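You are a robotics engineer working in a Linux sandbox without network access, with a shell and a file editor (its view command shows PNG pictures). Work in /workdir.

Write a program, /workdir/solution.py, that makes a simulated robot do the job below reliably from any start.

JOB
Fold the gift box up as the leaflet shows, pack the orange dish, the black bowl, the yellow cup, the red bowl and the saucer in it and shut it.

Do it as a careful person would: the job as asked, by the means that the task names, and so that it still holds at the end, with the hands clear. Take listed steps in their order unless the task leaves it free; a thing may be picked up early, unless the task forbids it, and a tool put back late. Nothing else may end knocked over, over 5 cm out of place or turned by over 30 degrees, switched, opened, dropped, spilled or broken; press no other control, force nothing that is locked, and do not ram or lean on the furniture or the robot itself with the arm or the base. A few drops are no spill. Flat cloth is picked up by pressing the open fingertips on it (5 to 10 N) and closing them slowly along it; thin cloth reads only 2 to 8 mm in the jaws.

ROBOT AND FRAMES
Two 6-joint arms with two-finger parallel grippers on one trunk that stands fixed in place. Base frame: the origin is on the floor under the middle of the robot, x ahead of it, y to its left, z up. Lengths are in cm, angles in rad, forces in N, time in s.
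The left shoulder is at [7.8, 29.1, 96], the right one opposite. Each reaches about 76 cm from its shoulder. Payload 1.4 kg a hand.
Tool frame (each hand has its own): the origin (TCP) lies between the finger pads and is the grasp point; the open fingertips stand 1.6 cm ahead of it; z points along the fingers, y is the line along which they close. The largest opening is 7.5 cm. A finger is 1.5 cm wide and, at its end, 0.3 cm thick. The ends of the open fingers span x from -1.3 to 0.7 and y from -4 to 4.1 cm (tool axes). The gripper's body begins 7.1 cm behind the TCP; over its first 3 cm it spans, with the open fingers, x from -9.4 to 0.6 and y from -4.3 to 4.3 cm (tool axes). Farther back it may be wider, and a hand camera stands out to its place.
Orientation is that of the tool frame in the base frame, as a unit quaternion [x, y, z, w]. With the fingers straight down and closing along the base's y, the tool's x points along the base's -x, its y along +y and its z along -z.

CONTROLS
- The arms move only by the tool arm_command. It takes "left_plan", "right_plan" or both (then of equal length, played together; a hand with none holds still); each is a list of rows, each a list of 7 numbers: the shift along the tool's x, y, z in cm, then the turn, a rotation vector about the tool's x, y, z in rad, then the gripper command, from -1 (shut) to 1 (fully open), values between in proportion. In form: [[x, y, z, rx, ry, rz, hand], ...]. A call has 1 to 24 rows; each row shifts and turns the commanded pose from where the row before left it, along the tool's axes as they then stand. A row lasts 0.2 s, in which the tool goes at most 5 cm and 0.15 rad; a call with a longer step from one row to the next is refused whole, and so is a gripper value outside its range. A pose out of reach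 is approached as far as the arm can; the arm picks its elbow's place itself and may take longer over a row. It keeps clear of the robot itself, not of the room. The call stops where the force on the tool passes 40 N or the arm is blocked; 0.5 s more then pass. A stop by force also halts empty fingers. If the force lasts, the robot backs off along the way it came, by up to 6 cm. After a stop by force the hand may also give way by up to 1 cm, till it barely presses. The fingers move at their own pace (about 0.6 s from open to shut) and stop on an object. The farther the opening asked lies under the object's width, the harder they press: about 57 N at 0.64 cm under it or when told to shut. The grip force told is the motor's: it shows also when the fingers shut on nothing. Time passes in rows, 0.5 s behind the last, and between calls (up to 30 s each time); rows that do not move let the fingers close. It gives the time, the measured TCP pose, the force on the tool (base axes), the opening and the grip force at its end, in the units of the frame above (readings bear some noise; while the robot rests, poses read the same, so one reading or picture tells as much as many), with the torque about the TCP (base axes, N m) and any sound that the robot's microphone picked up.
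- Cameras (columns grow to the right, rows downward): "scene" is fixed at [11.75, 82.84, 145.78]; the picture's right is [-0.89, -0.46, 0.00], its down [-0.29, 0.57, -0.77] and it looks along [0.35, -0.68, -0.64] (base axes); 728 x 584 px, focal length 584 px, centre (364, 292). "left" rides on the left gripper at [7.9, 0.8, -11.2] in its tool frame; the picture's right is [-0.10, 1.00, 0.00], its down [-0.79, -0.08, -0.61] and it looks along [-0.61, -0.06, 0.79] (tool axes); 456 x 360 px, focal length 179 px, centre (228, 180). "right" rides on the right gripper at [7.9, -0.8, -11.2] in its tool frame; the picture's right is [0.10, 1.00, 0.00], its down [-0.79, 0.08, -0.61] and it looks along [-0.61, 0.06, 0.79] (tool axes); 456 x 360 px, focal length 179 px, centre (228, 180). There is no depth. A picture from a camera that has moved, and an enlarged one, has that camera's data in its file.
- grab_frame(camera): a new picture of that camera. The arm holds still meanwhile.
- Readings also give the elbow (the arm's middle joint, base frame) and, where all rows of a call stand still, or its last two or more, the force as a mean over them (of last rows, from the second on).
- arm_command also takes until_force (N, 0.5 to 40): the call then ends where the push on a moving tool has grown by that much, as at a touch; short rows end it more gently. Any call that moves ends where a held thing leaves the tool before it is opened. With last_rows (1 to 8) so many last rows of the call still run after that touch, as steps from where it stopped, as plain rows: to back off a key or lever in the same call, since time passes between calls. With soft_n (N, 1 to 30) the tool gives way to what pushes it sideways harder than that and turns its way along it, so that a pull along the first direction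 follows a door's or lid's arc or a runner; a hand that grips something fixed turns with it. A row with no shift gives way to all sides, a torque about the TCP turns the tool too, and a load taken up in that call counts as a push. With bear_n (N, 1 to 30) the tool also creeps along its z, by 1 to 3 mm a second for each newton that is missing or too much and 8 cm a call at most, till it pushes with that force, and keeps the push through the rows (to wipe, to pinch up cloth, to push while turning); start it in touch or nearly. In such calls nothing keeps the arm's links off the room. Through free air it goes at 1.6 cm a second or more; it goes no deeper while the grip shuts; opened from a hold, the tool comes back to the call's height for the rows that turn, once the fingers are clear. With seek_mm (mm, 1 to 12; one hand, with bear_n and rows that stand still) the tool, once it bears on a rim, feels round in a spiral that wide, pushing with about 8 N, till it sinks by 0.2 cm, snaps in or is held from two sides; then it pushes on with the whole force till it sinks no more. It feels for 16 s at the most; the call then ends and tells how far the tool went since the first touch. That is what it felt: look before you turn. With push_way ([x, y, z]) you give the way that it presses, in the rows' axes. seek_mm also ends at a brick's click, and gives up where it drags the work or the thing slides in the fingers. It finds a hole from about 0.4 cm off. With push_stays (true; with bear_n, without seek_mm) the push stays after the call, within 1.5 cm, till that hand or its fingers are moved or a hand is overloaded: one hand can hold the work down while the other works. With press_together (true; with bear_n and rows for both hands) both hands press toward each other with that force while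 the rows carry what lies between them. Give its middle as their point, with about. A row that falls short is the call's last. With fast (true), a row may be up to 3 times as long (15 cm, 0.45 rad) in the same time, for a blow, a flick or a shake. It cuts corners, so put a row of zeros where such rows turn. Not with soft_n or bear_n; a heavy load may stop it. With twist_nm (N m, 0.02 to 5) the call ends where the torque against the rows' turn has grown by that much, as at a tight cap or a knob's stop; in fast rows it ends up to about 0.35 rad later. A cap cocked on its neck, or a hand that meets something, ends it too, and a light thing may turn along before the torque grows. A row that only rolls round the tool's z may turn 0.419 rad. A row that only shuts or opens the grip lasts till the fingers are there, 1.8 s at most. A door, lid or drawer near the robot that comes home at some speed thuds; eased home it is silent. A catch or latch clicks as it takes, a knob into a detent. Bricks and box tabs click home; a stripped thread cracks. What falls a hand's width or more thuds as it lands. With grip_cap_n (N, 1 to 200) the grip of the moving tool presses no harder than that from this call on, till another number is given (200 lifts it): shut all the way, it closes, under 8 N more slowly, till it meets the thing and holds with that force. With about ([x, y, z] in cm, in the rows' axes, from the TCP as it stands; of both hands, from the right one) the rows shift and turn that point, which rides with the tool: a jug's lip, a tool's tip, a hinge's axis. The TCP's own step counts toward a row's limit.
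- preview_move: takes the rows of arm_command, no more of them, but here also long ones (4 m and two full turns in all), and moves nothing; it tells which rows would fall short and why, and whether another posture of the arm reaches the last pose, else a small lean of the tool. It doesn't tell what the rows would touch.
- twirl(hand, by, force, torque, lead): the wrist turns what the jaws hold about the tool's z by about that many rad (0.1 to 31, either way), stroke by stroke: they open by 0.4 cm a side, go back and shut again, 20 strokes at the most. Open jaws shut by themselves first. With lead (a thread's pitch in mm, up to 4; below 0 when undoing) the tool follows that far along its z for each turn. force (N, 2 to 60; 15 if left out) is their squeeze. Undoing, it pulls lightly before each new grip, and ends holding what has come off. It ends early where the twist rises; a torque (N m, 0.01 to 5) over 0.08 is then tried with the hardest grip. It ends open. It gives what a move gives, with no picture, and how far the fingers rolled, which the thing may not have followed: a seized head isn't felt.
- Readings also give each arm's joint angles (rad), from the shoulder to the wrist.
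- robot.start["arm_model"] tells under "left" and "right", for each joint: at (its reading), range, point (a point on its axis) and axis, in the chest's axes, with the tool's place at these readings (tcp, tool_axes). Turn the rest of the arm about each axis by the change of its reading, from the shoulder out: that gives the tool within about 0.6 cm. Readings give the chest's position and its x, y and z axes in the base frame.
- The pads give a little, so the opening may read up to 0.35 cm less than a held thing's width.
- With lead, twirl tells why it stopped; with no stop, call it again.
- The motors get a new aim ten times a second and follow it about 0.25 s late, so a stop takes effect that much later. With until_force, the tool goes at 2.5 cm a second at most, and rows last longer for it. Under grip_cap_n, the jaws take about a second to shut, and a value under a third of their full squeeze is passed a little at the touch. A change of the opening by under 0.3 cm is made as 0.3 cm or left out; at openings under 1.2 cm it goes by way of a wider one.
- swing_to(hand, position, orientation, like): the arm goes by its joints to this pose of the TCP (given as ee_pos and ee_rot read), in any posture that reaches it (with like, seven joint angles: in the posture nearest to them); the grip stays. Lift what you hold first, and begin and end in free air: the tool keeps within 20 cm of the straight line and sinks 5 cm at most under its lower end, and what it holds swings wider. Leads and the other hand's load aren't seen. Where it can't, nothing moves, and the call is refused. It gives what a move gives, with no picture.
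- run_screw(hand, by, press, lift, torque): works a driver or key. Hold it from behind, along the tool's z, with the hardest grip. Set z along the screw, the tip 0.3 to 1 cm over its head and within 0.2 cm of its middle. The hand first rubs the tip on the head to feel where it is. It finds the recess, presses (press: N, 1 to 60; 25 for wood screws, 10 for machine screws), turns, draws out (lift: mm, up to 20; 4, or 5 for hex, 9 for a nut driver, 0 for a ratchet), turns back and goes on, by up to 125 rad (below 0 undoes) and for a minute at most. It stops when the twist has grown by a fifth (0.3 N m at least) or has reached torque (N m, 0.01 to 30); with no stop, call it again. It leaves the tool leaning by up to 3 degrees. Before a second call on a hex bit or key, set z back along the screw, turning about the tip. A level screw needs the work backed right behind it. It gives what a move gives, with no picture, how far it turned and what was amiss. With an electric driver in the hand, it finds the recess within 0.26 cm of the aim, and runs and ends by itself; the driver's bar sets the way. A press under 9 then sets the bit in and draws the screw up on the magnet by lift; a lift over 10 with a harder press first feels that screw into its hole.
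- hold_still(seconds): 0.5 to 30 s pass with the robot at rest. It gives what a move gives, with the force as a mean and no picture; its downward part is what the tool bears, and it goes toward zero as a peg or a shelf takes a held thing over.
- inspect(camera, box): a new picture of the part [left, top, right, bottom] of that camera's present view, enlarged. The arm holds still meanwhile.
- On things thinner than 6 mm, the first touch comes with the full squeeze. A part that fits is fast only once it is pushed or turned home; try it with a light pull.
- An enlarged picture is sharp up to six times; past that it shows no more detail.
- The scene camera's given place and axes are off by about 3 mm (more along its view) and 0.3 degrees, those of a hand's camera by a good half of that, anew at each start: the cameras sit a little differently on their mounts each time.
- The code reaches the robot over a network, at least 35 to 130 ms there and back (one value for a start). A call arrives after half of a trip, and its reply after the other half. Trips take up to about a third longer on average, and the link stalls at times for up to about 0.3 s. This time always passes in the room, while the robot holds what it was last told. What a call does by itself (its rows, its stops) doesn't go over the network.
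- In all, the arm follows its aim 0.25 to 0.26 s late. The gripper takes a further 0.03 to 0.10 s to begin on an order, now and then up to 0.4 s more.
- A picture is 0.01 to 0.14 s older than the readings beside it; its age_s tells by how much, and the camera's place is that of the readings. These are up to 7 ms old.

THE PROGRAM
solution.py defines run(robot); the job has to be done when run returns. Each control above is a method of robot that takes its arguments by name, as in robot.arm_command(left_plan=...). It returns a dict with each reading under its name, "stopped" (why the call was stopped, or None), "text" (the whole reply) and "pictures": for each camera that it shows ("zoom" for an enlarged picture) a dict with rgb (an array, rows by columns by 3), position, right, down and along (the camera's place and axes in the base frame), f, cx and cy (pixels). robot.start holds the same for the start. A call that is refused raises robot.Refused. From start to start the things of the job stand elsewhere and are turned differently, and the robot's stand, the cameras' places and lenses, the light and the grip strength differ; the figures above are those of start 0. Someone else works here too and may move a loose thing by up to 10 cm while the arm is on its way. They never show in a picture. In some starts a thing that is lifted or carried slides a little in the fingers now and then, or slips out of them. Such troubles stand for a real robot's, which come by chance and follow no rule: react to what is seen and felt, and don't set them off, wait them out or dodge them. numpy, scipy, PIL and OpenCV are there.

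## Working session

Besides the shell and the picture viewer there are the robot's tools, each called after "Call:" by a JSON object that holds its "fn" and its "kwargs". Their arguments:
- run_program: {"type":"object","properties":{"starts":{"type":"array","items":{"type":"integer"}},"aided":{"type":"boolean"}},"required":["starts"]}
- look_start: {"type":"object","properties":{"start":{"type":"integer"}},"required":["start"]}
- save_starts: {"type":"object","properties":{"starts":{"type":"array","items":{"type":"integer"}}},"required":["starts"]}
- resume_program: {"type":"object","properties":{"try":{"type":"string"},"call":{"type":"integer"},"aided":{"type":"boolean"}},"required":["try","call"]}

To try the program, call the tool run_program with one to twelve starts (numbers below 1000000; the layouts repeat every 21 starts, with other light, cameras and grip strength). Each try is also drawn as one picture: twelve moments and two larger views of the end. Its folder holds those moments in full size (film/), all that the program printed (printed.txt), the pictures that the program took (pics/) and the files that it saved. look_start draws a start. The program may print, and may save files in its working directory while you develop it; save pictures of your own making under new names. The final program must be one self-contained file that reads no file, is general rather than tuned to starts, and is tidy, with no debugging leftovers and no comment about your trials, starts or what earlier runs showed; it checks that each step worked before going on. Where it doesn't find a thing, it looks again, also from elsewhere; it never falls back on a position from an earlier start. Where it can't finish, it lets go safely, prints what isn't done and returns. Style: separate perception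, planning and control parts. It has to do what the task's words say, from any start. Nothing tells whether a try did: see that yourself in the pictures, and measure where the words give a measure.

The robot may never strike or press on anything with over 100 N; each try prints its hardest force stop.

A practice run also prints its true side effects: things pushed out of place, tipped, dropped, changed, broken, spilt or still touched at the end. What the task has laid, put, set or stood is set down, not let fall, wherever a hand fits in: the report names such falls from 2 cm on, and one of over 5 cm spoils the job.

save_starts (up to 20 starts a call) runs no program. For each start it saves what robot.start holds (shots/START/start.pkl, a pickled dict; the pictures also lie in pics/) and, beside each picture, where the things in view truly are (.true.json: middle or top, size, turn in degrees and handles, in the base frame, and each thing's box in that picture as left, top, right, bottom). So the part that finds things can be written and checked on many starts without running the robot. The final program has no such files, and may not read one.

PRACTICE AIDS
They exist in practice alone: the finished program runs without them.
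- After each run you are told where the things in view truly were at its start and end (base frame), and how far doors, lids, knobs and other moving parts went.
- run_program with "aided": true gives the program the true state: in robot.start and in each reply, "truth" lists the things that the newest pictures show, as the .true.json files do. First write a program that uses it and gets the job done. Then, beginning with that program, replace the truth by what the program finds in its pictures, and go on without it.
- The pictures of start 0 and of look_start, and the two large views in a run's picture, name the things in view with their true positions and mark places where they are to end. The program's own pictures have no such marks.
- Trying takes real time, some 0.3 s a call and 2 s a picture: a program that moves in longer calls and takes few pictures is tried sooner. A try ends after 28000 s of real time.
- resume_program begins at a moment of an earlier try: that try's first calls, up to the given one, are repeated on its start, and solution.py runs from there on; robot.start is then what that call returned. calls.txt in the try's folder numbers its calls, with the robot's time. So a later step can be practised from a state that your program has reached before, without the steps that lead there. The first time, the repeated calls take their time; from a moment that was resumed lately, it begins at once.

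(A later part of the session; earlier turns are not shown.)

```bash
cd /workdir && cat src/d_plan.py
```

```text
# ======================================================================================
# Planning: the hand's poses for each operation
# ======================================================================================

NO_FORCE = np.zeros(3)


class Goal:
    """Where a point of the tool is truly to be, and the force it is to exert there."""

    def __init__(self, point, rot, at=TIP, opening=None, force=NO_FORCE, moment=NO_FORCE):
        self.point, self.rot, self.at = np.asarray(point, float), rot, np.asarray(at, float)
        self.opening, self.force, self.moment = opening, np.asarray(force, float), np.asarray(moment, float)

    @property
    def tcp(self):
        return self.point - self.rot @ self.at

    def but(self, shift=NO_FORCE, **changes):
        values = {**vars(self), **changes}
        values["point"] = values["point"] + shift
        return Goal(**values)

    def toward(self, other, part):
        """The goal a part of the way to another one."""
        start = self.tcp + self.rot @ other.at
        moment = self.moment + np.cross(self.point - start, self.force)
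        return Goal(start + part * (other.point - start),
                    self.rot @ turn(part * rotvec_of(self.rot.T @ other.rot)), other.at,
                    other.opening, self.force + part * (other.force - self.force), moment + part * (other.moment - moment))


def unloaded(goal):
    return goal.but(force=NO_FORCE, moment=NO_FORCE)


class Section:
    """The cross-section of a crease at a place along it, with a hand that stands across it.

    The hand can be either way round (flip), lean along the crease and roll about it.
    """

    def __init__(self, box, name, along, flip, lean, roll=0.0):
        at, self.axis, self.out, self.up = box.hinge(creases_of(name)[0])
        self.name, self.rest, self.roll = name, box.fold(name), roll
        self.origin = at + along * self.axis
        self.link = PANELS["wall top"].length if name == "inner wall" else 0.0
        self.length = INNER_WALL_DEPTH if name == "inner wall" else PANELS[name].length
        self.upright = turn(self.out * lean) @ axes(-self.up, flip * self.axis)
        self.outer = vec(0, np.sign(self.upright[:, 1] @ self.out), 0)
        self.corner = 0.5 * abs(math.sin(lean))         # a leaning fingertip's corner is lower by this

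    def spin(self, angle):
        return turn(self.axis * angle)

    def on_panel(self, angle, out, up=0.0):
        return (self.origin + self.link * self.spin(angle / 2) @ self.out
                + self.spin(angle) @ (out * self.out + up * self.up))

    def edge(self, angle):
        """The outer corner of the panel's free edge."""
        return self.on_panel(angle, self.length, -CARD / 2)

    @property
    def span(self):
        """How far out the edge lies when the panel is at rest."""
        return (self.edge(self.rest) - self.origin) @ self.out

    def pinch(self, angle, width, opening, press=0.0, thrust=0.0, beside=0.0):
        """One fingertip on the card near the crease, the other width away at the edge, turned with the panel."""
        foot = self.span + beside - width
        height = CARD / 2 + max(0.0, foot) * math.tan(self.rest)
        level = -math.atan2(height + CARD / 2, width)
        spin = self.spin(angle - self.rest)
        point = self.origin + spin @ (foot * self.out + (height + self.corner) * self.up)
        force = -press * UP - thrust * self.out
        moment = crease_moment(self.name, angle, self.rest) * self.axis + np.cross(self.origin - point, force)
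        return Goal(point, spin @ self.spin(level) @ self.upright, TIP - self.outer * width / 2, opening, force, moment)

    def fork(self, angle, bite, press=0.0, inner_gap=0.0, outer_gap=0.0):
        """The jaws astride the panel, holding it at an angle unless there are gaps."""
        roll = max(0.0, angle - SQUARE)
        slant = angle - roll
        width = (bite * math.cos(slant) + CARD) / math.sin(slant)
        opening = min(width + inner_gap + outer_gap, FULL_OPENING)
        tip = self.edge(angle) + self.spin(roll) @ ((outer_gap - opening / 2) * self.out
                                                    + (self.corner - bite) * self.up)
        if inner_gap:
            return Goal(tip, self.spin(roll) @ self.upright, TIP, opening)
        moment = crease_moment(self.name, angle, self.rest) * self.axis + np.cross(tip - self.origin, press * UP)
        return Goal(tip, self.spin(roll) @ self.upright, TIP, max(0.0, width - 0.35), -press * UP, moment)

    def grip(self, angle, out, opening=0.0):
        """The jaws flat on the panel's faces, their tips that far out from the crease."""
        moment = 0.0 if opening else crease_moment(self.name, angle, self.rest)
        return Goal(self.on_panel(angle, out), self.spin(angle - SQUARE) @ self.upright, TIP, opening,
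                    moment=moment * self.axis)


INNER_WALL_DEPTH = 4.88         # between the tabs
LEANS = np.arange(-40, 41, 10) * DEG


class Hold:
    """Presses the box onto the table with shut fingers."""

    touched = []

    def __init__(self, spots, press):
        self.spots, self.press = spots, press

    def styles(self, box):
        leans = [vec(0, 0, 0)] + [rz(a) @ vec(22 * DEG, 0, 0) for a in np.arange(8) * 45 * DEG]
        lying = card_points(box.placed(0, 0, 0))
        lying = cKDTree(lying[lying[:, 2] < TABLE + 0.4, :2])
        spots = [spot for spot in self.spots if lying.query(spot)[0] < 0.9]
        return itertools.product(spots, leans, np.arange(6) * 60 * DEG)

    def awkwardness(self, style):
        return 0.5 * np.linalg.norm(style[1])

    def support(self, box, style):
        return [box.point((*style[0], 0))]

    def goals(self, box, style):
        spot, lean, spin = style
        rot = box.rot @ turn(lean) @ axes(-UP, rz(spin)[:, 0])
        return [Goal(box.point((*spot, CARD)), rot, TIP, 0.0, -self.press * UP)]


class Operation:
    """Something that one hand does to a panel, with the other holding the box down if need be."""

    holding = None

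    def __init__(self, name, peak):
        self.name, self.peak = name, peak
        self.panel = panel = PANELS[creases_of(name)[0]]
        rim = (PANELS[name].outline - panel.hinge[:2]) @ np.column_stack([panel.outward[:2], panel.axis[:2]])
        edge = rim[rim[:, 0] > rim[:, 0].max() - 0.01, 1]
        self.places = (-1.5, 0, 1.5) if name == "inner wall" else np.linspace(edge.min() + 2.5, edge.max() - 2.5, 3)

    def section(self, box, style):
        return Section(box, self.name, *style)

    def angles(self, box):
        return np.linspace(box.fold(self.name), self.peak, 4)

    def shapes(self, box):
        return [box.folded(self.name, angle) for angle in self.angles(box)]

    @property
    def touched(self):
        """The panels that the fingers may touch."""
        return creases_of(self.name)

    def styles(self, box):
        return itertools.product(self.places, (1, -1), LEANS)

    def awkwardness(self, style):
        return abs(style[2]) + 0.02 * abs(style[0])


class Prise(Operation):
    """Lifts a panel off the table: one fingertip presses by the crease, the other takes the edge, the hand rolls."""

    PRESS, THRUST = 19.0, 4.0

    def section(self, box, style):
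        crease = super().section(box, style)
        crease.origin, crease.link = crease.origin + crease.link * crease.out, 0.0
        return crease

    def styles(self, box):
        return itertools.product(self.places, (1, -1), LEANS[1:-1])

    def awkwardness(self, style):
        return 1.5 * abs(style[2]) + 0.02 * abs(style[0])

    def support(self, box, style):
        crease = self.section(box, style)
        return [crease.origin, crease.edge(0) + crease.out]

    def angles(self, box):
        return [box.fold(self.name), self.peak]

    def goals(self, box, style):
        crease = self.section(box, style)
        return [self.landing(crease, 1.0), self.rolled(crease, self.peak, crease.span - 0.3)]

    def landing(self, crease, gap):
        """Both fingertips pressed down, the outer one on the table, a gap away from the edge."""
        width = crease.span + 1.6 * gap - 0.15
        goal = crease.pinch(crease.rest, width, width - 0.1, self.PRESS, (1 - gap) * self.THRUST / 2, gap)
        return goal.but(moment=goal.moment - self.PRESS / 2 * width * crease.axis)

    def rolled(self, crease, angle, width):
        eased = ((angle - crease.rest) / (42 * DEG)) ** 2
        return crease.pinch(angle, width, width - 0.1, self.PRESS - 6 * eased, self.THRUST * (1 - eased))


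class Bend(Operation):
    """Folds a raised panel with one hand: the jaws close astride its edge and roll about the crease."""

    PRESS = 8.0

    def support(self, box, style):
        crease = self.section(box, style)
        return [crease.origin + k * crease.axis for k in (-2, 2)]

    def bite(self, crease):
        return float(np.clip((crease.edge(crease.rest) - crease.origin) @ crease.up - 0.2, 1.3, 2.6))

    def angles(self, box):
        return [max(box.fold(self.name), 20 * DEG), min(SQUARE, self.peak), self.peak]

    def goals(self, box, style):
        crease = self.section(box, style)
        first, *others = self.angles(box)
        return [crease.fork(first, self.bite(crease), 0, 0.7, 0.7)] + [
            crease.fork(angle, self.bite(crease), self.PRESS) for angle in others]


class Swing(Operation):
    """Folds an ear: the jaws take it from above and turn about its upright crease."""

    OUT, BITE, AHEAD = 4.2, 1.6, 22 * DEG
    holding = Hold([(-4, -4), (4, -4), (-4, 4), (4, 4), (0, 17), (0, 25), (0, -16.5)], 14.0)

    def styles(self, box):
        upward = np.sign(box.hinge(self.name)[1][2])
        return itertools.product([upward * (2.27 - self.BITE)], (1, -1), upward * SQUARE + LEANS[2:-2])

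    def awkwardness(self, style):
        return abs(abs(style[2]) - SQUARE)

    def support(self, box, style):
        return [box.point((0, 0, 0))]

    def goals(self, box, style):
        crease = self.section(box, style)
        return [self.astride(crease, 3.2)] + [crease.grip(angle, self.OUT, 0.3) for angle in self.angles(box)[1:]]

    def astride(self, crease, opening):
        """The jaws start a little ahead in their turn, as the wrist's range is short."""
        goal = crease.grip(crease.rest, self.OUT, opening)
        return goal.but(rot=crease.spin(self.AHEAD) @ goal.rot)


class Raise(Operation):
    """Pushes the front wall up, with a fingertip at the edge of the inner wall."""

    holding = Hold([(x, y) for x in (-3.5, 0, 3.5) for y in (0, 4)], 18.0)
    touched = ["front wall", "wall top", "inner wall", "near front ear", "far front ear"]
    OUT, ROLL = 2.4, -25 * DEG

    def __init__(self, peak=130 * DEG):
        super().__init__("inner wall", peak)

    def styles(self, box):
        return itertools.product(self.places, (1, -1), LEANS[2:-2])

    def support(self, box, style):
        return [box.point((x, -8, 0)) for x in (-4, 4)]

    def stages(self, box):
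        """Rows of the front wall's, wall top's and inner wall's angles, and the push inward and downward."""
        return [(*self.rest(box), 2, 0), (4, 6, 26, 3, -3), (20, 9, 34, 3, -2.5), (90, 8, 36, 3, 1)]

    def rest(self, box):
        return [box.angles[name] / DEG for name in ("front wall", "wall top", "inner wall")]

    def stage(self, box, angle):
        """The stage at which the inner wall has an angle to the table."""
        rows = np.array(self.stages(box))
        return [np.interp(angle / DEG, np.maximum.accumulate(rows[:, :3].sum(1)), column) for column in rows.T]

    def shape(self, box, angle):
        return box.copy(**dict(zip(self.touched, vec(*self.stage(box, angle)[:3]) * DEG)))

    def angles(self, box):
        return np.linspace(sum(self.rest(box)) * DEG, self.peak, 4)

    def shapes(self, box):
        return [self.shape(box, angle) for angle in self.angles(box)]

    def roll(self, angle):
        return self.ROLL

    def opening(self, angle, snug):
        return 0.0

    def goal(self, box, style, angle):
        wall, roll = Section(box, "front wall", *style), self.roll(angle)
        corner = self.shape(box, angle).hinge("inner wall")[0] + style[0] * wall.axis
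        finger = wall.spin(max(angle, SQUARE + roll))
        tip = corner + wall.spin(angle) @ wall.out * INNER_WALL_DEPTH - finger @ wall.out * (INNER_WALL_DEPTH - self.OUT)
        tip += finger @ wall.out * max(0.0, TABLE + 0.3 - tip[2]) / math.cos(roll) + wall.corner * UP
        tip += np.interp(angle / DEG, (150, 210), (CARD, 0)) * wall.out - finger @ UP * CARD / 2
        opening = self.opening(angle, ((wall.origin - tip) @ wall.out + CARD / 2) / math.cos(roll))
        inward, down = self.stage(box, angle)[3:]
        return Goal(tip, wall.spin(roll) @ wall.upright, TIP - wall.outer * opening / 2, opening,
                    -inward * wall.out - down * UP)

    def goals(self, box, style):
        first, *others = [self.goal(box, style, angle) for angle in self.angles(box)]
        return [first.but(box.rot @ vec(0, -1.5, 0))] + others


class Break(Operation):
    """Folds the narrow wall top, which wouldn't give before the inner wall does, in jaws that reach down to its crease."""

    touched = Raise.touched
    TILT, FRONT = 45 * DEG, 38 * DEG

    def __init__(self):
        super().__init__("inner wall", SQUARE + self.TILT - self.FRONT)

    def styles(self, box):
        return itertools.product(self.places, (1, -1), LEANS[2:-2])

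    def support(self, box, style):
        return [box.point((x, -8, 0)) for x in (-4, 4)]

    def shape(self, box, angle):
        front = np.interp(angle, (self.peak - 25 * DEG, self.peak), (box.fold("front wall"), self.FRONT))
        return box.copy(**{"front wall": front, "wall top": angle - box.angles["inner wall"]})

    def shapes(self, box):
        return [self.shape(box, angle) for angle in self.angles(box)]

    def goal(self, box, style, angle, opening=0.0):
        """The inner fingertip just under the crease, the jaws at an angle to the front wall."""
        shape = self.shape(box, angle)
        crease = self.section(shape, style)
        moment = 19.0 * min(1.0, (angle - box.fold("inner wall")) / (10 * DEG))
        return Goal(crease.origin + CARD / 2 * crease.up - 0.2 * crease.out + crease.corner * UP,
                    crease.spin(angle - SQUARE) @ crease.upright, TIP - crease.outer * 0.3, opening,
                    -moment / 5.1 / math.cos(shape.fold("front wall")) * UP, moment * crease.axis)

    def goals(self, box, style):
        first, *others = self.angles(box)
        return [self.goal(box, style, first, 2.2)] + [self.goal(box, style, angle) for angle in others]


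class Tuck(Raise):
    """Rolls the inner wall over the ears with one finger, then pinches both walls till the tabs are home."""

    holding = Hold([(0, 4), (-3.5, 4), (3.5, 4), (0, 11), (0, 17)], 16.0)
    OUT = 2.9

    def __init__(self):
        super().__init__(3 * SQUARE)

    def stages(self, box):
        front, top, inner = self.rest(box)
        return [(front, top, inner, 1, 0), (75, top + 10, inner + 8, 3, 1.5), (88, top + 22, inner + 14, 3, 4),
                (90, 92, 55, 2, 6), (90, 85, 95, 0, 7)]

    def roll(self, angle):
        return float(np.interp(angle / DEG, (200, 255), (self.ROLL, 0)))

    def opening(self, angle, snug):
        return float(np.interp(angle / DEG, (172, 192), (5.6, snug)))


# ======================================================================================
# Planning: reach, clearance, routes and the place of the box
# ======================================================================================
# A margin is positive when all is well; one unit is about a centimetre or a tenth of a radian.

HAND_PARTS = hand_hulls(0.0)[4:]
HAND_PLANES = [np.unique(ConvexHull(part).equations.round(5), axis=0) for part in HAND_PARTS]
PLATFORM_FRONT, PLATFORM_TOP = 16.3, 89.0
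BENT_ELBOW = 0.68
AMPLE = 1.5


def hand_margin(goal, points, gripped):
    """Clearance of the hand from the table and from points, of which some may be between the jaws."""
    local = (points - goal.tcp) @ goal.rot
    from_finger = np.column_stack([local[:, 0], np.abs(local[:, 1]) - goal.opening / 2, local[:, 2]])[~gripped]
    margin = AMPLE
    for k, planes in enumerate(HAND_PLANES):
        near = from_finger if k < 4 else local
        if len(near):
            margin = min(margin, (near @ planes[:, :3].T + planes[:, 3]).max(1).min() - (0.15 if k < 2 else 0.5))
    for k, hull in enumerate(hand_hulls(goal.opening)):
        if k not in (0, 4):
            margin = min(margin, (hull @ goal.rot[2]).min() + goal.tcp[2] - TABLE - (0.5 if k in (1, 5) else 1.0))
    return margin


def posture_margin(q):
    return np.minimum(10 * joint_margin(q) - 1, np.nan_to_num(10 * (q[..., 2] - BENT_ELBOW), nan=-9))


class Places:
    """Many places of the box at once, as rows of x, y and yaw."""

    def __init__(self, rows):
        self.rows = np.array(rows, float)
        out, side = arm_plane(self.rows[:, 2])
        self.rot = np.stack([out, side, 0 * out + UP], -1)
        self.shift = self.rows * vec(1, 1, 0)

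    def points(self, point):
        return self.rot @ point + self.shift

    def postures(self, hand, goal):
        """Joint angles at a goal of the box frame, and those to command for its load."""
        q = inverse(hand, self.points(goal.tcp), self.rot @ goal.rot)
        return q, q + give(hand, q, self.points(goal.point), self.rot @ goal.force, self.rot @ goal.moment)

    def reach_margin(self, hand, goals):
        margins = []
        for goal in goals:
            q, command = self.postures(hand, goal)
            wrist_lag = np.nan_to_num(np.linalg.norm((command - q)[:, 3:], axis=1))
            margins += [posture_margin(q), 10 * joint_margin(command), 20 * (0.28 - wrist_lag)]
        return np.min(margins, 0)


def balls_margin(first, second):
    """The least gap between each posture's balls and a set of other balls."""
    (centres, radii), (others, other_radii) = first, second
    gaps = np.linalg.norm(centres[..., None, :] - others.reshape(-1, 3), axis=-1)
    return (gaps - radii[:, None] - np.resize(other_radii, gaps.shape[-1])).min((-1, -2))


def platform_margin(balls):
    centres, radii = balls
    beyond = np.maximum(centres[..., [0, 2]] - vec(PLATFORM_FRONT, PLATFORM_TOP), 0)
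    return (np.linalg.norm(beyond, axis=-1) - radii)[..., :-4].min(-1) - 1.5


class Way:
    """One way of doing an operation, with its goals in the box frame."""

    def __init__(self, hand, style, goals, support, margin, awkwardness):
        self.hand, self.style, self.goals, self.support = hand, style, goals, support
        self.margin, self.awkwardness = margin, awkwardness
        self.holder = None


class Planner:
    def __init__(self, room):
        self.room = room

    def room_margin(self, balls, tree):
        """Clearance of postures from the robot's platform and from a tree of points."""
        centres, radii = balls
        return np.minimum(platform_margin(balls), (tree.query(centres, distance_upper_bound=15)[0] - radii).min(-1))

    def ways(self, operation, box, shapes=None):
        """The ways in which a hand keeps clear of the box itself."""
        box = box.placed(0, 0, 0)
        clouds = []
        for shape in shapes or operation.shapes(box):
            points = card_points(shape.placed(0, 0, 0))
            raised = points[:, 2] > TABLE + 0.6
            gripped = np.isin(CARD_PANEL, [NAMES.index(name) for name in operation.touched])
            clouds.append((points[raised], gripped[raised]))
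        ways = []
        for style in operation.styles(box):
            goals = operation.goals(box, style)
            margin = min(hand_margin(goal, *cloud) for goal, cloud in zip(itertools.cycle(goals), clouds))
            if margin > 0:
                ways += [Way(hand, style, goals, operation.support(box, style), margin, operation.awkwardness(style))
                         for hand in HANDS]
        return ways

    def way_margin(self, way, places):
        support = np.min([self.room.table_margin(places.points(point)) for point in way.support], 0)
        return np.minimum(np.minimum(places.reach_margin(way.hand, way.goals), support - 1), way.margin)

    def ranked(self, ways, box):
        """The ways that are open where the box stands, with their margins and balls, likely best first."""
        place = Places([(box.x, box.y, box.yaw)])
        rated = [(self.way_margin(way, place)[0], way) for way in ways]
        tree = cKDTree(self.room.obstacles())
        found = []
        for margin, way in rated:
            if margin > 0:
                q = np.concatenate([q for goal in way.goals for q in place.postures(way.hand, goal)])
                balls = arm_balls(way.hand, q, max(goal.opening for goal in way.goals))
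                margin = min(margin, self.room_margin((balls[0][::2], balls[1]), tree).min(), platform_margin(balls).min())
                if margin > 0:
                    found.append((margin, way, balls))
        return sorted(found, key=lambda row: row[1].awkwardness - row[0])

    def choose(self, operation, box):
        """The best way of doing an operation where the box stands, or None."""
        workers = self.ranked(self.ways(operation, box), box)
        if not operation.holding or not workers:
            return workers[0][1] if workers else None
        holders = self.ranked(self.ways(operation.holding, box, operation.shapes(box)), box)
        best, best_score = None, -math.inf
        for (margin, way, balls), (hold_margin, holder, hold_balls) in itertools.product(workers, holders):
            awkwardness = way.awkwardness + holder.awkwardness
            if holder.hand != way.hand and min(margin, hold_margin) - awkwardness > best_score:
                least = min(margin, hold_margin, balls_margin(balls, hold_balls).min() / 2 - 1.2)
                if least > 0 and least - awkwardness > best_score:
                    best, best_score, way.holder = way, least - awkwardness, holder
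        return best

    def route(self, hand, start, end, opening, box, other_balls):
        """Goals that take a hand from one posture to another, clear of everything."""
        points = card_points(box)
        tree = cKDTree(np.vstack([self.room.obstacles(), points[points[:, 2] > TABLE + 0.6]]))

        def margins(q):
            centres, radii = balls = arm_balls(hand, q, opening)
            return np.min([self.room_margin(balls, tree), (centres[..., 2] - radii).min(-1) - TABLE,
                           balls_margin(balls, other_balls) - 2], 0)

        def lifted(q, height):
            tcp, rot = forward(hand, q)
            raised = inverse(hand, tcp + height * UP, rot)
            return raised if posture_margin(raised) > -0.5 else q - vec(0, height / 50, 0, 0, 0, 0)

        generator = np.random.default_rng(0)
        ends = np.minimum(margins(np.array([start, end])), 2.5) - 0.3
        for attempt in range(400):
            height = (0, 4, 8, 14)[attempt % 4]
            vias = [start, lifted(start, height), lifted(end, height), end]
            if attempt >= 4:
                via = (vias[1] + vias[2]) / 2 + generator.normal(size=6) * min(0.6, 0.1 + attempt / 300)
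                if posture_margin(via) < 0:
                    continue
                vias.insert(2, via)
            path = np.array([a + part * (b - a) for a, b in zip(vias, vias[1:])
                             for part in steps(0, 1, 0.07 / (np.abs((b - a) * vec(1, 1, 1, 0.6, 0.6, 0.6)).max() + 1e-6))])
            tcps, rots = forward(hand, path)
            wanted = np.min([ends[k] + 0.3 * np.linalg.norm(tcps - forward(hand, q)[0], axis=1)
                             for k, q in enumerate((start, end))], 0)
            if (margins(path) >= np.minimum(wanted, 2.5)).all():
                return [Goal(tcp + rot @ TIP, rot, TIP, opening) for tcp, rot in zip(tcps, rots)]
        raise Failed(f"no clear route for the {hand} hand")
```

```bash
cd /workdir && cat src/e_control.py src/f_job.py
```

```text
# ======================================================================================
# Control
# ======================================================================================

class Arm:
    """One arm: turns goals into rows, allowing for its calibration, friction and softness."""

    def __init__(self, hand, belief, reply):
        self.hand, self.belief = hand, belief
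        self.q = None
        self.read(reply)
        self.aim = self.q.copy()            # joint angles last commanded
        self.aim_pose = self.read_pose
        self.sag = np.zeros(6)              # lag at rest that is neither friction nor load
        self.heading = np.zeros(6)          # the way each joint last went
        self.grip = self.opening
        self.goal = Goal(self.point(), self.pose()[1])

    def read(self, reply):
        q = np.array(reply[self.hand + "_joint angles"])[[0, 1, 3, 4, 5, 6]]
        if self.q is not None:
            self.belief.arm_moved(self.hand, q - self.q)
        self.q = q
        self.read_pose = (np.array(reply[self.hand + "_ee_pos"]),
                          Rotation.from_quat(reply[self.hand + "_ee_rot"]).as_matrix())
        self.opening = reply[self.hand + "_opening"]
        self.squeeze = reply[self.hand + "_grasp_force"]
        self.wrench = np.array([*reply[self.hand + "_wrist_force"], *reply[self.hand + "_moment"]])

    @property
    def strain(self):
        """Each joint's lag behind its command: its torque over its stiffness."""
        return self.aim - self.q - self.sag

    def twist_per_state(self):
        return self.belief.arm_twist(self.hand, self.q, self.strain)

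    def pose(self):
        """The true TCP and orientation, as far as they are known."""
        twist = self.twist_per_state() @ self.belief.mean
        return self.read_pose[0] + twist[:3], turn(twist[3:]) @ self.read_pose[1]

    def point(self, at=TIP):
        tcp, rot = self.pose()
        return tcp + rot @ at

    def load(self, at=TIP):
        """The force that the tool exerts at a point, from the joints' lag."""
        tcp, rot = self.read_pose
        per_newton = jacobian(self.hand, self.q, tcp + rot @ at)[:3].T / 100 / JOINT_STIFFNESS[:, None]
        lag = self.strain - JOINT_SLACK * self.heading
        return np.linalg.lstsq(per_newton / JOINT_SLACK[:, None], lag / JOINT_SLACK, rcond=None)[0]

    def lag_for(self, q, goal):
        tcp, rot = forward(self.hand, q)
        return give(self.hand, q, tcp + rot @ goal.at, goal.force, goal.moment)

    def posture(self):
        """The joint angles of a faultless arm that had its tool where this one truly is."""
        q = inverse(self.hand, *self.pose())
        return q if joint_margin(q) > -0.2 else self.q

    def joints_for(self, goal, guess):
        """The readings at which the tool is truly at a goal, and the lag that exerts its load."""
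        q = guess
        for _ in range(3):
            lag = self.lag_for(q, goal)
            twist = self.belief.arm_twist(self.hand, q, lag) @ self.belief.mean
            q = inverse(self.hand, goal.tcp - twist[:3], turn(-twist[3:]) @ goal.rot)
            if joint_margin(q) < -0.1:
                raise Failed(f"the {self.hand} hand can't reach {np.round(goal.point)}")
        return q, self.lag_for(q, goal)

    def waypoints(self, goals, step, turn_step):
        """Goals a row apart, from where the tool is."""
        last = self.goal.but(point=self.point(self.goal.at), rot=self.pose()[1])
        points = []
        for goal in goals:
            distance = np.linalg.norm(goal.point - last.tcp - last.rot @ goal.at)
            count = math.ceil(max(1, distance / step, np.linalg.norm(rotvec_of(last.rot.T @ goal.rot)) / turn_step,
                                  np.linalg.norm(goal.force - last.force) / 6))
            points += [last.toward(goal, (i + 1) / count) for i in range(count)]
            last = goal
        return points

    def aims(self, goals, step, turn_step):
        """Joint commands with finger openings, one a row."""
        q, lag, aims = self.q, self.lag_for(self.q, self.goal), []
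        for goal in self.waypoints(goals, step, turn_step):
            q_next, lag_next = self.joints_for(goal, q)
            self.heading = np.where(np.abs(q_next - q) > 0.0015, np.sign(q_next - q),
                                    np.where(np.abs(lag_next - lag) > 0.003, np.sign(lag_next - lag), self.heading))
            q, lag = q_next, lag_next
            if goal.opening is not None:
                self.grip = goal.opening
            aims.append((q + lag + self.sag + JOINT_SLACK * self.heading, self.grip))
        self.goal = goals[-1]
        return aims

    def rows(self, aims, limit=1):
        rows = []
        for aim, grip in aims:
            self.aim = np.clip(aim, JOINT_LOW, JOINT_HIGH)
            (tcp, rot), (tcp_next, rot_next) = self.aim_pose, forward(self.hand, self.aim)
            spin = rotvec_of(rot.T @ rot_next)
            count = math.ceil(max(1, np.linalg.norm(tcp_next - tcp) / 4.9 / limit, np.linalg.norm(spin) / 0.148 / limit))
            for i in range(count):
                shift = (rot @ turn(spin * i / count)).T @ (tcp_next - tcp) / count
                rows.append([*shift.tolist(), *(spin / count).tolist(),
                             float(np.clip(2 * grip / FULL_OPENING - 1, -1, 1))])
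            self.aim_pose = tcp_next, rot_next
        return rows

    def learn_sag(self):
        """After a move through free air, whatever lag friction doesn't explain is sag."""
        self.sag = np.clip(self.aim - self.q - JOINT_SLACK * self.heading, -0.06, 0.06)

    def infer_command(self):
        """The robot has not taken the rows as given; the motors' torque tells where its command is."""
        self.aim = self.q + self.sag - give(self.hand, self.q, self.read_pose[0], self.wrench[:3], 100 * self.wrench[3:])
        self.aim_pose = forward(self.hand, self.aim)
        self.goal = Goal(self.point(), self.pose()[1], force=self.load())

    def forget_command(self):
        """The robot has set its commanded pose to the measured one."""
        self.aim, self.aim_pose = self.q.copy(), self.read_pose
        self.heading = np.zeros(6)
        self.goal = Goal(self.point(), self.pose()[1])


class Rig:
    """Both arms and the cameras."""

    def __init__(self, robot):
        self.robot = robot
        self.belief = Belief()
        self.arms = {hand: Arm(hand, self.belief, robot.start) for hand in HANDS}
        self.scene_picture = robot.start["pictures"]["scene"]
        self.heard = self.stopped = ""

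    @property
    def box(self):
        return self.belief.box

    def call(self, name, **arguments):
        reply = getattr(self.robot, name)(**arguments)
        if "left_joint angles" in reply:
            for arm in self.arms.values():
                arm.read(reply)
        return reply

    def play(self, plans, **options):
        """Sends rows; returns False if the robot stopped them."""
        length = max(len(rows) for rows in plans.values())
        for rows in plans.values():
            rows += [[0.0] * 6 + rows[-1][6:]] * (length - len(rows))
        for first in range(0, length, 24):
            reply = self.call("arm_command", **options,
                              **{hand + "_plan": rows[first:first + 24] for hand, rows in plans.items()})
            if "out of reach" in reply["text"] and not reply["stopped"]:
                self.stopped = "out of reach"
                for hand in plans:
                    self.arms[hand].infer_command()
                return False
            if reply["stopped"]:
                self.stopped = reply["stopped"]
                for hand in plans:
                    self.arms[hand].forget_command()
                return False
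        return True

    def move(self, goals, speed=10.0, free=False, dwell=0, **options):
        """Takes hands through lists of goals at about that many cm a second."""
        plans = {}
        for hand, path in goals.items():
            arm = self.arms[hand]
            aims = arm.aims(path, speed * 0.2, min(0.13, speed * 0.025))
            plans[hand] = arm.rows(aims + aims[-1:] * dwell)
        done = self.play(plans, **options)
        if free and done:
            for hand in goals:
                self.arms[hand].learn_sag()
        return done

    def settle(self, hand, goal, tolerance=0.25, speed=10.0):
        """Moves through free air and corrects until the tool is at the goal."""
        arm = self.arms[hand]
        for _ in range(3):
            self.move({hand: [goal]}, speed, free=True)
            if (np.linalg.norm(arm.point(goal.at) - goal.point) < tolerance
                    and np.linalg.norm(rotvec_of(arm.pose()[1].T @ goal.rot)) < tolerance / 10):
                break

    def view(self, camera, picture=None):
        """A picture with its camera corrected and the robot's own parts masked."""
        if picture is None:
            picture = self.call("grab_frame", camera=camera)["pictures"][camera]
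        if camera == "scene":
            matrix = np.zeros((6, len(self.belief.mean)))
            matrix[:, Belief.SCENE] = np.eye(6)
            view = View(picture, np.array(picture["position"], float), matrix)
        else:
            view = View(picture, self.arms[camera].read_pose[0], self.arms[camera].twist_per_state())
        view.correct(self.belief.mean)
        for hand, arm in self.arms.items():
            tcp, rot = arm.pose()
            hulls = [hull @ rot.T + tcp for hull in hand_hulls(arm.opening)]
            if hand == camera:
                hulls = hulls[:-2]
            else:
                hulls += link_hulls(hand, arm.q)
            for hull in hulls:
                view.hide(hull, 0.15 if hand == camera else 0.5)
        return view

    def scene_close_up(self, centre, radius):
        """An enlarged view from the scene camera."""
        whole = self.view("scene", self.scene_picture)
        pixel, depth = whole.project(centre)
        height, width = whole.hidden.shape
        half = min(radius * whole.f / depth / height * 2, 1.0) * vec(width, height) / 2
        pixel = np.clip(pixel, half, vec(width, height) - half)
        window = [int(v) for v in (*(pixel - half), *(pixel + half))]
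        return self.view("scene", self.call("inspect", camera="scene", box=window)["pictures"]["zoom"])



# ======================================================================================
# The job
# ======================================================================================

class Job:
    def __init__(self, rig, room):
        self.rig, self.room, self.planner = rig, room, Planner(room)
        self.arms, self.belief = rig.arms, rig.belief

    @property
    def box(self):
        return self.rig.box

    # ---- Moving about and looking ----

    def travel(self, hand, goal):
        """Takes a hand through free air to a goal."""
        arm, other = self.arms[hand], self.arms[OTHER[hand]]
        route = self.planner.route(hand, arm.posture(), inverse(hand, goal.tcp, goal.rot), goal.opening, self.box,
                                   arm_balls(other.hand, other.posture(), other.opening))
        self.rig.move({hand: route}, 22, free=True)

    def rest(self, hand):
        goal = Goal(vec(27, 44 * HANDS[hand], TABLE + 24), axes(-UP, (-1, 0, 0)), TIP, 3.0)
        if np.linalg.norm(self.arms[hand].point() - goal.point) > 5:
            self.travel(hand, goal)

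    def look(self, camera):
        return self.belief.update(self.rig.view(camera))

    def expect_fold(self, name, angle, spread):
        for crease in creases_of(name):
            self.belief.expect(crease, angle / len(creases_of(name)), spread if crease == name else 0.05)

    def get_ready(self, operation, height):
        """Brings the hands into place for an operation; returns the working hand and its crease."""
        way = self.planner.choose(operation, self.box)
        if way is None:
            raise Failed(f"no way to reach the {operation.name}")
        if way.holder:
            self.hold(operation.holding, way.holder)
        else:
            self.rest(OTHER[way.hand])
        self.travel(way.hand, unloaded(operation.goals(self.box, way.style)[0]).but(height * UP))
        self.look(way.hand)
        return way.hand, way.style

    def hold(self, holding, way):
        goal = holding.goals(self.box, way.style)[0]
        self.rest(OTHER[way.hand])
        self.travel(way.hand, unloaded(goal).but(5 * UP))
        self.look(way.hand)
        goal = holding.goals(self.box, way.style)[0]
        self.rig.settle(way.hand, unloaded(goal).but(UP), 0.4)
        self.rig.move({way.hand: [unloaded(goal), goal]}, 5)

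    def lift(self, hand, height):
        """Takes the load off a hand and raises it."""
        arm = self.arms[hand]
        goal = unloaded(arm.goal).but(point=arm.point(arm.goal.at))
        self.rig.move({hand: [goal, goal.but(height * UP)]}, 10, free=True)

    def insist(self, hand, path, speed, against=None, **options):
        """Follows a path under load, while a hand that holds the box takes up half of the sideways push.

        Jaws that close round a turning panel may be taken for a lost grip; the path then goes on.
        """
        arm = self.arms[hand]
        for _ in range(4):
            goals = {hand: path}
            if against:
                goals[OTHER[hand]] = [against.but(force=against.force - goal.force * vec(0.5, 0.5, 0)) for goal in path]
            if self.rig.move(goals, speed, **options):
                return True
            if "left the tool" not in self.rig.stopped:
                return False
            misses = [np.linalg.norm(arm.point(goal.at) - goal.point) for goal in path]
            path = path[min(int(np.argmin(misses)) + 1, len(path) - 1):]
        return False

    # ---- Folding ----

    def prise(self, name):
        """Lifts a flat panel by the friction of a fingertip on its edge."""
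        operation = Prise(name, self.box.fold(name) + 42 * DEG)
        hand, style = self.get_ready(operation, 4)
        arm, crease = self.arms[hand], operation.section(self.box, style)
        landing = operation.landing(crease, 1.0)
        self.rig.settle(hand, unloaded(landing).but(UP))
        self.rig.move({hand: [unloaded(landing), landing]}, 4, dwell=1)
        error = (arm.point(landing.at) - landing.point) * UP
        width, angle = crease.span - 0.15, crease.rest + 3 * DEG
        path = [operation.landing(crease, gap) for gap in (0.7, 0.35, 0.0)]
        path += [operation.rolled(crease, a, width) for a in steps(crease.rest, angle, DEG)]
        done = self.insist(hand, [goal.but(error) for goal in path], 4, grip_cap_n=200)
        for _ in range(3):
            if done and arm.squeeze < 9.5:
                width, angle = width - 0.31, angle + DEG
                done = self.insist(hand, [operation.rolled(crease, angle, width).but(error)], 4, dwell=1)
        while done and arm.squeeze > 1.5 and angle < operation.peak:
            angles = steps(angle, min(angle + 20 * DEG, operation.peak), DEG)
            done = self.insist(hand, [operation.rolled(crease, a, width).but(error) for a in angles], 4)
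            angle = angles[-1]
        self.trace(name, hand, angle)
        if done and arm.squeeze > 1.5:
            self.rig.call("hold_still", seconds=3)
        rest = max(crease.rest, kept_angle(name, angle))
        path = [crease.pinch(a, width, arm.grip, 10).but(error) for a in steps(angle, rest + 5 * DEG, 4 * DEG)]
        path += [path[-1].but(opening=width + gap, force=-6 * UP) for gap in (0.3, 0.6, 1.0, 1.5)]
        self.insist(hand, path + [unloaded(path[-1]).but(4 * UP)], 6)
        self.expect_fold(name, 0.7 * rest, 10 * DEG)
        self.belief.loosen_place(0.4)
        self.look(hand)

    def take_edge(self, operation):
        """Folds a raised panel to the operation's peak and keeps hold of it."""
        hand, style = self.get_ready(operation, 4.5)
        crease = operation.section(self.box, style)
        bite = operation.bite(crease)
        self.rig.settle(hand, crease.fork(crease.rest, bite, 0, 0.7, 0.7), speed=8)
        self.rig.move({hand: [crease.fork(crease.rest, bite, operation.PRESS)]}, 4, dwell=2, grip_cap_n=200)
        self.insist(hand, [crease.fork(angle, bite, operation.PRESS)
                           for angle in steps(crease.rest, operation.peak, 5 * DEG)], 5)
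        return hand, style, bite

    def let_go(self, operation, hand, style, bite, box):
        """Lets a panel spring back slowly, so that it doesn't flick the box away."""
        rest = max(box.fold(operation.name), kept_angle(operation.name, operation.peak))
        crease = operation.section(box.folded(operation.name, rest), style)
        path = [crease.fork(angle, bite, 4) for angle in steps(operation.peak, rest, 6 * DEG)]
        path += [crease.fork(rest, bite, 0, gap / 2, gap) for gap in steps(0, 1.6, 0.25)]
        self.insist(hand, path + [path[-1].but((bite + 3) * UP)], 7)
        self.expect_fold(operation.name, rest, 10 * DEG)
        self.belief.loosen_place(0.8)

    def bend(self, name, peak):
        operation = Bend(name, peak)
        hand, style, bite = self.take_edge(operation)
        self.rig.call("hold_still", seconds=5)
        self.let_go(operation, hand, style, bite, self.box)
        for child, panel in PANELS.items():
            if panel.parent == name and peak > 130 * DEG:
                self.belief.loosen(child, 8 * DEG)
        self.look(hand)

    def swing(self, name, peak):
        operation = Swing(name, peak)
        hand, style = self.get_ready(operation, 5)
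        crease = operation.section(self.box, style)
        self.rig.settle(hand, operation.astride(crease, 3.2), 0.3, 8)
        taken = crease.rest + operation.AHEAD
        path = [operation.astride(crease, 1.4), crease.grip(taken, operation.OUT, 0.6), crease.grip(taken, operation.OUT)]
        path += [crease.grip(angle, operation.OUT) for angle in steps(taken, peak, 7 * DEG)]
        self.insist(hand, path, 6, grip_cap_n=200)
        self.rig.call("hold_still", seconds=4)
        crease.rest = max(crease.rest, kept_angle(name, peak))
        path = [crease.grip(angle, operation.OUT) for angle in steps(peak, crease.rest, 7 * DEG)]
        path += [crease.grip(crease.rest, operation.OUT, opening) for opening in steps(0.3, 2.7, 0.6)]
        self.insist(hand, path + [path[-1].but(6 * UP)], 8)
        self.expect_fold(name, crease.rest, 10 * DEG)
        self.belief.loosen(PANELS[name].parent, 2 * DEG)
        self.belief.loosen_place(0.2)
        self.look(hand)
        self.lift(OTHER[hand], 6)

    def raise_front(self):
        operation = Raise()
        hand, style, bite = self.take_edge(operation)
        holder, box = self.arms[OTHER[hand]].goal, self.box
        rest = box.folded("inner wall", max(box.fold("inner wall"), kept_angle("inner wall", SQUARE)))
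        peak = operation.STAGES[-1, 0]
        shapes = [operation.shape(box, front) for front in steps(box.fold("front wall"), peak, 5 * DEG)]
        self.insist(hand, [operation.goal(shape, rest, style, bite) for shape in shapes], 6, holder)
        self.trace("front wall", hand, peak)
        self.rig.call("hold_still", seconds=5)
        rest = rest.folded("front wall", kept_angle("front wall", peak))
        path = [operation.goal(rest.folded("front wall", front), rest, style, bite)
                for front in steps(peak, rest.fold("front wall"), 5 * DEG)]
        path += [unloaded(path[-1]).but(opening=opening) for opening in steps(0.3, 3.0, 0.4)]
        self.insist(hand, path + [path[-1].but(-(bite + 3) * path[-1].rot[:, 2])], 7, holder)
        for name in ("front wall", "inner wall"):
            self.expect_fold(name, rest.fold(name), 8 * DEG)
        self.belief.loosen_place(0.4)
        self.look(hand)
        self.lift(OTHER[hand], 8)

    def tuck(self):
        operation = Tuck()
        hand, style = self.get_ready(operation, 4)
        holder, box = self.arms[OTHER[hand]].goal, self.box
        self.rig.settle(hand, unloaded(operation.goals(box, style)[0]), 0.4, 8)
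        first, *_, last = operation.angles(box)
        for a, b in zip((first, 150 * DEG, 180 * DEG, 205 * DEG, 235 * DEG), (150 * DEG, 180 * DEG, 205 * DEG, 235 * DEG, last)):
            path = [operation.goal(box, style, angle) for angle in steps(a, b, 4 * DEG)]
            self.insist(hand, path, 5, holder, grip_cap_n=200)
            self.trace("front wall", hand, b)
        self.insist(hand, [path[-1].but(opening=0.0)], 5, holder, dwell=5)
        self.trace("front wall", hand, b)
        path = [unloaded(path[-1]).but(opening=opening) for opening in steps(0.6, 2.6, 0.4)]
        self.insist(hand, path + [path[-1].but(7 * UP)], 7, holder)
        self.expect_fold("front wall", SQUARE, 2 * DEG)
        self.expect_fold("inner wall", math.pi, 2 * DEG)
        self.belief.loosen_place(0.4)
        self.look(hand)
        self.lift(OTHER[hand], 8)

    def carry(self, name, target):
        """Slides the box to a place, holding it by a raised side."""
        operation = Bend(name, max(SQUARE, self.box.fold(name)))
        hand, style, bite = self.take_edge(operation)
        start = self.box
        shift = vec(target.x - start.x, target.y - start.y, target.yaw - start.yaw)
        boxes = [start.placed(*(vec(start.x, start.y, start.yaw) + part * shift))
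                 for part in steps(0, 1, 1 / (np.linalg.norm(shift * vec(1, 1, 20)) + 1))]
        self.insist(hand, [operation.section(box, style).fork(operation.peak, bite, 5) for box in boxes], 6)
        for key, value in zip(("x", "y", "yaw"), (target.x, target.y, target.yaw)):
            self.belief.expect(key, value, 0.01)
        self.let_go(operation, hand, style, bite, boxes[-1])
        self.look(hand)
```

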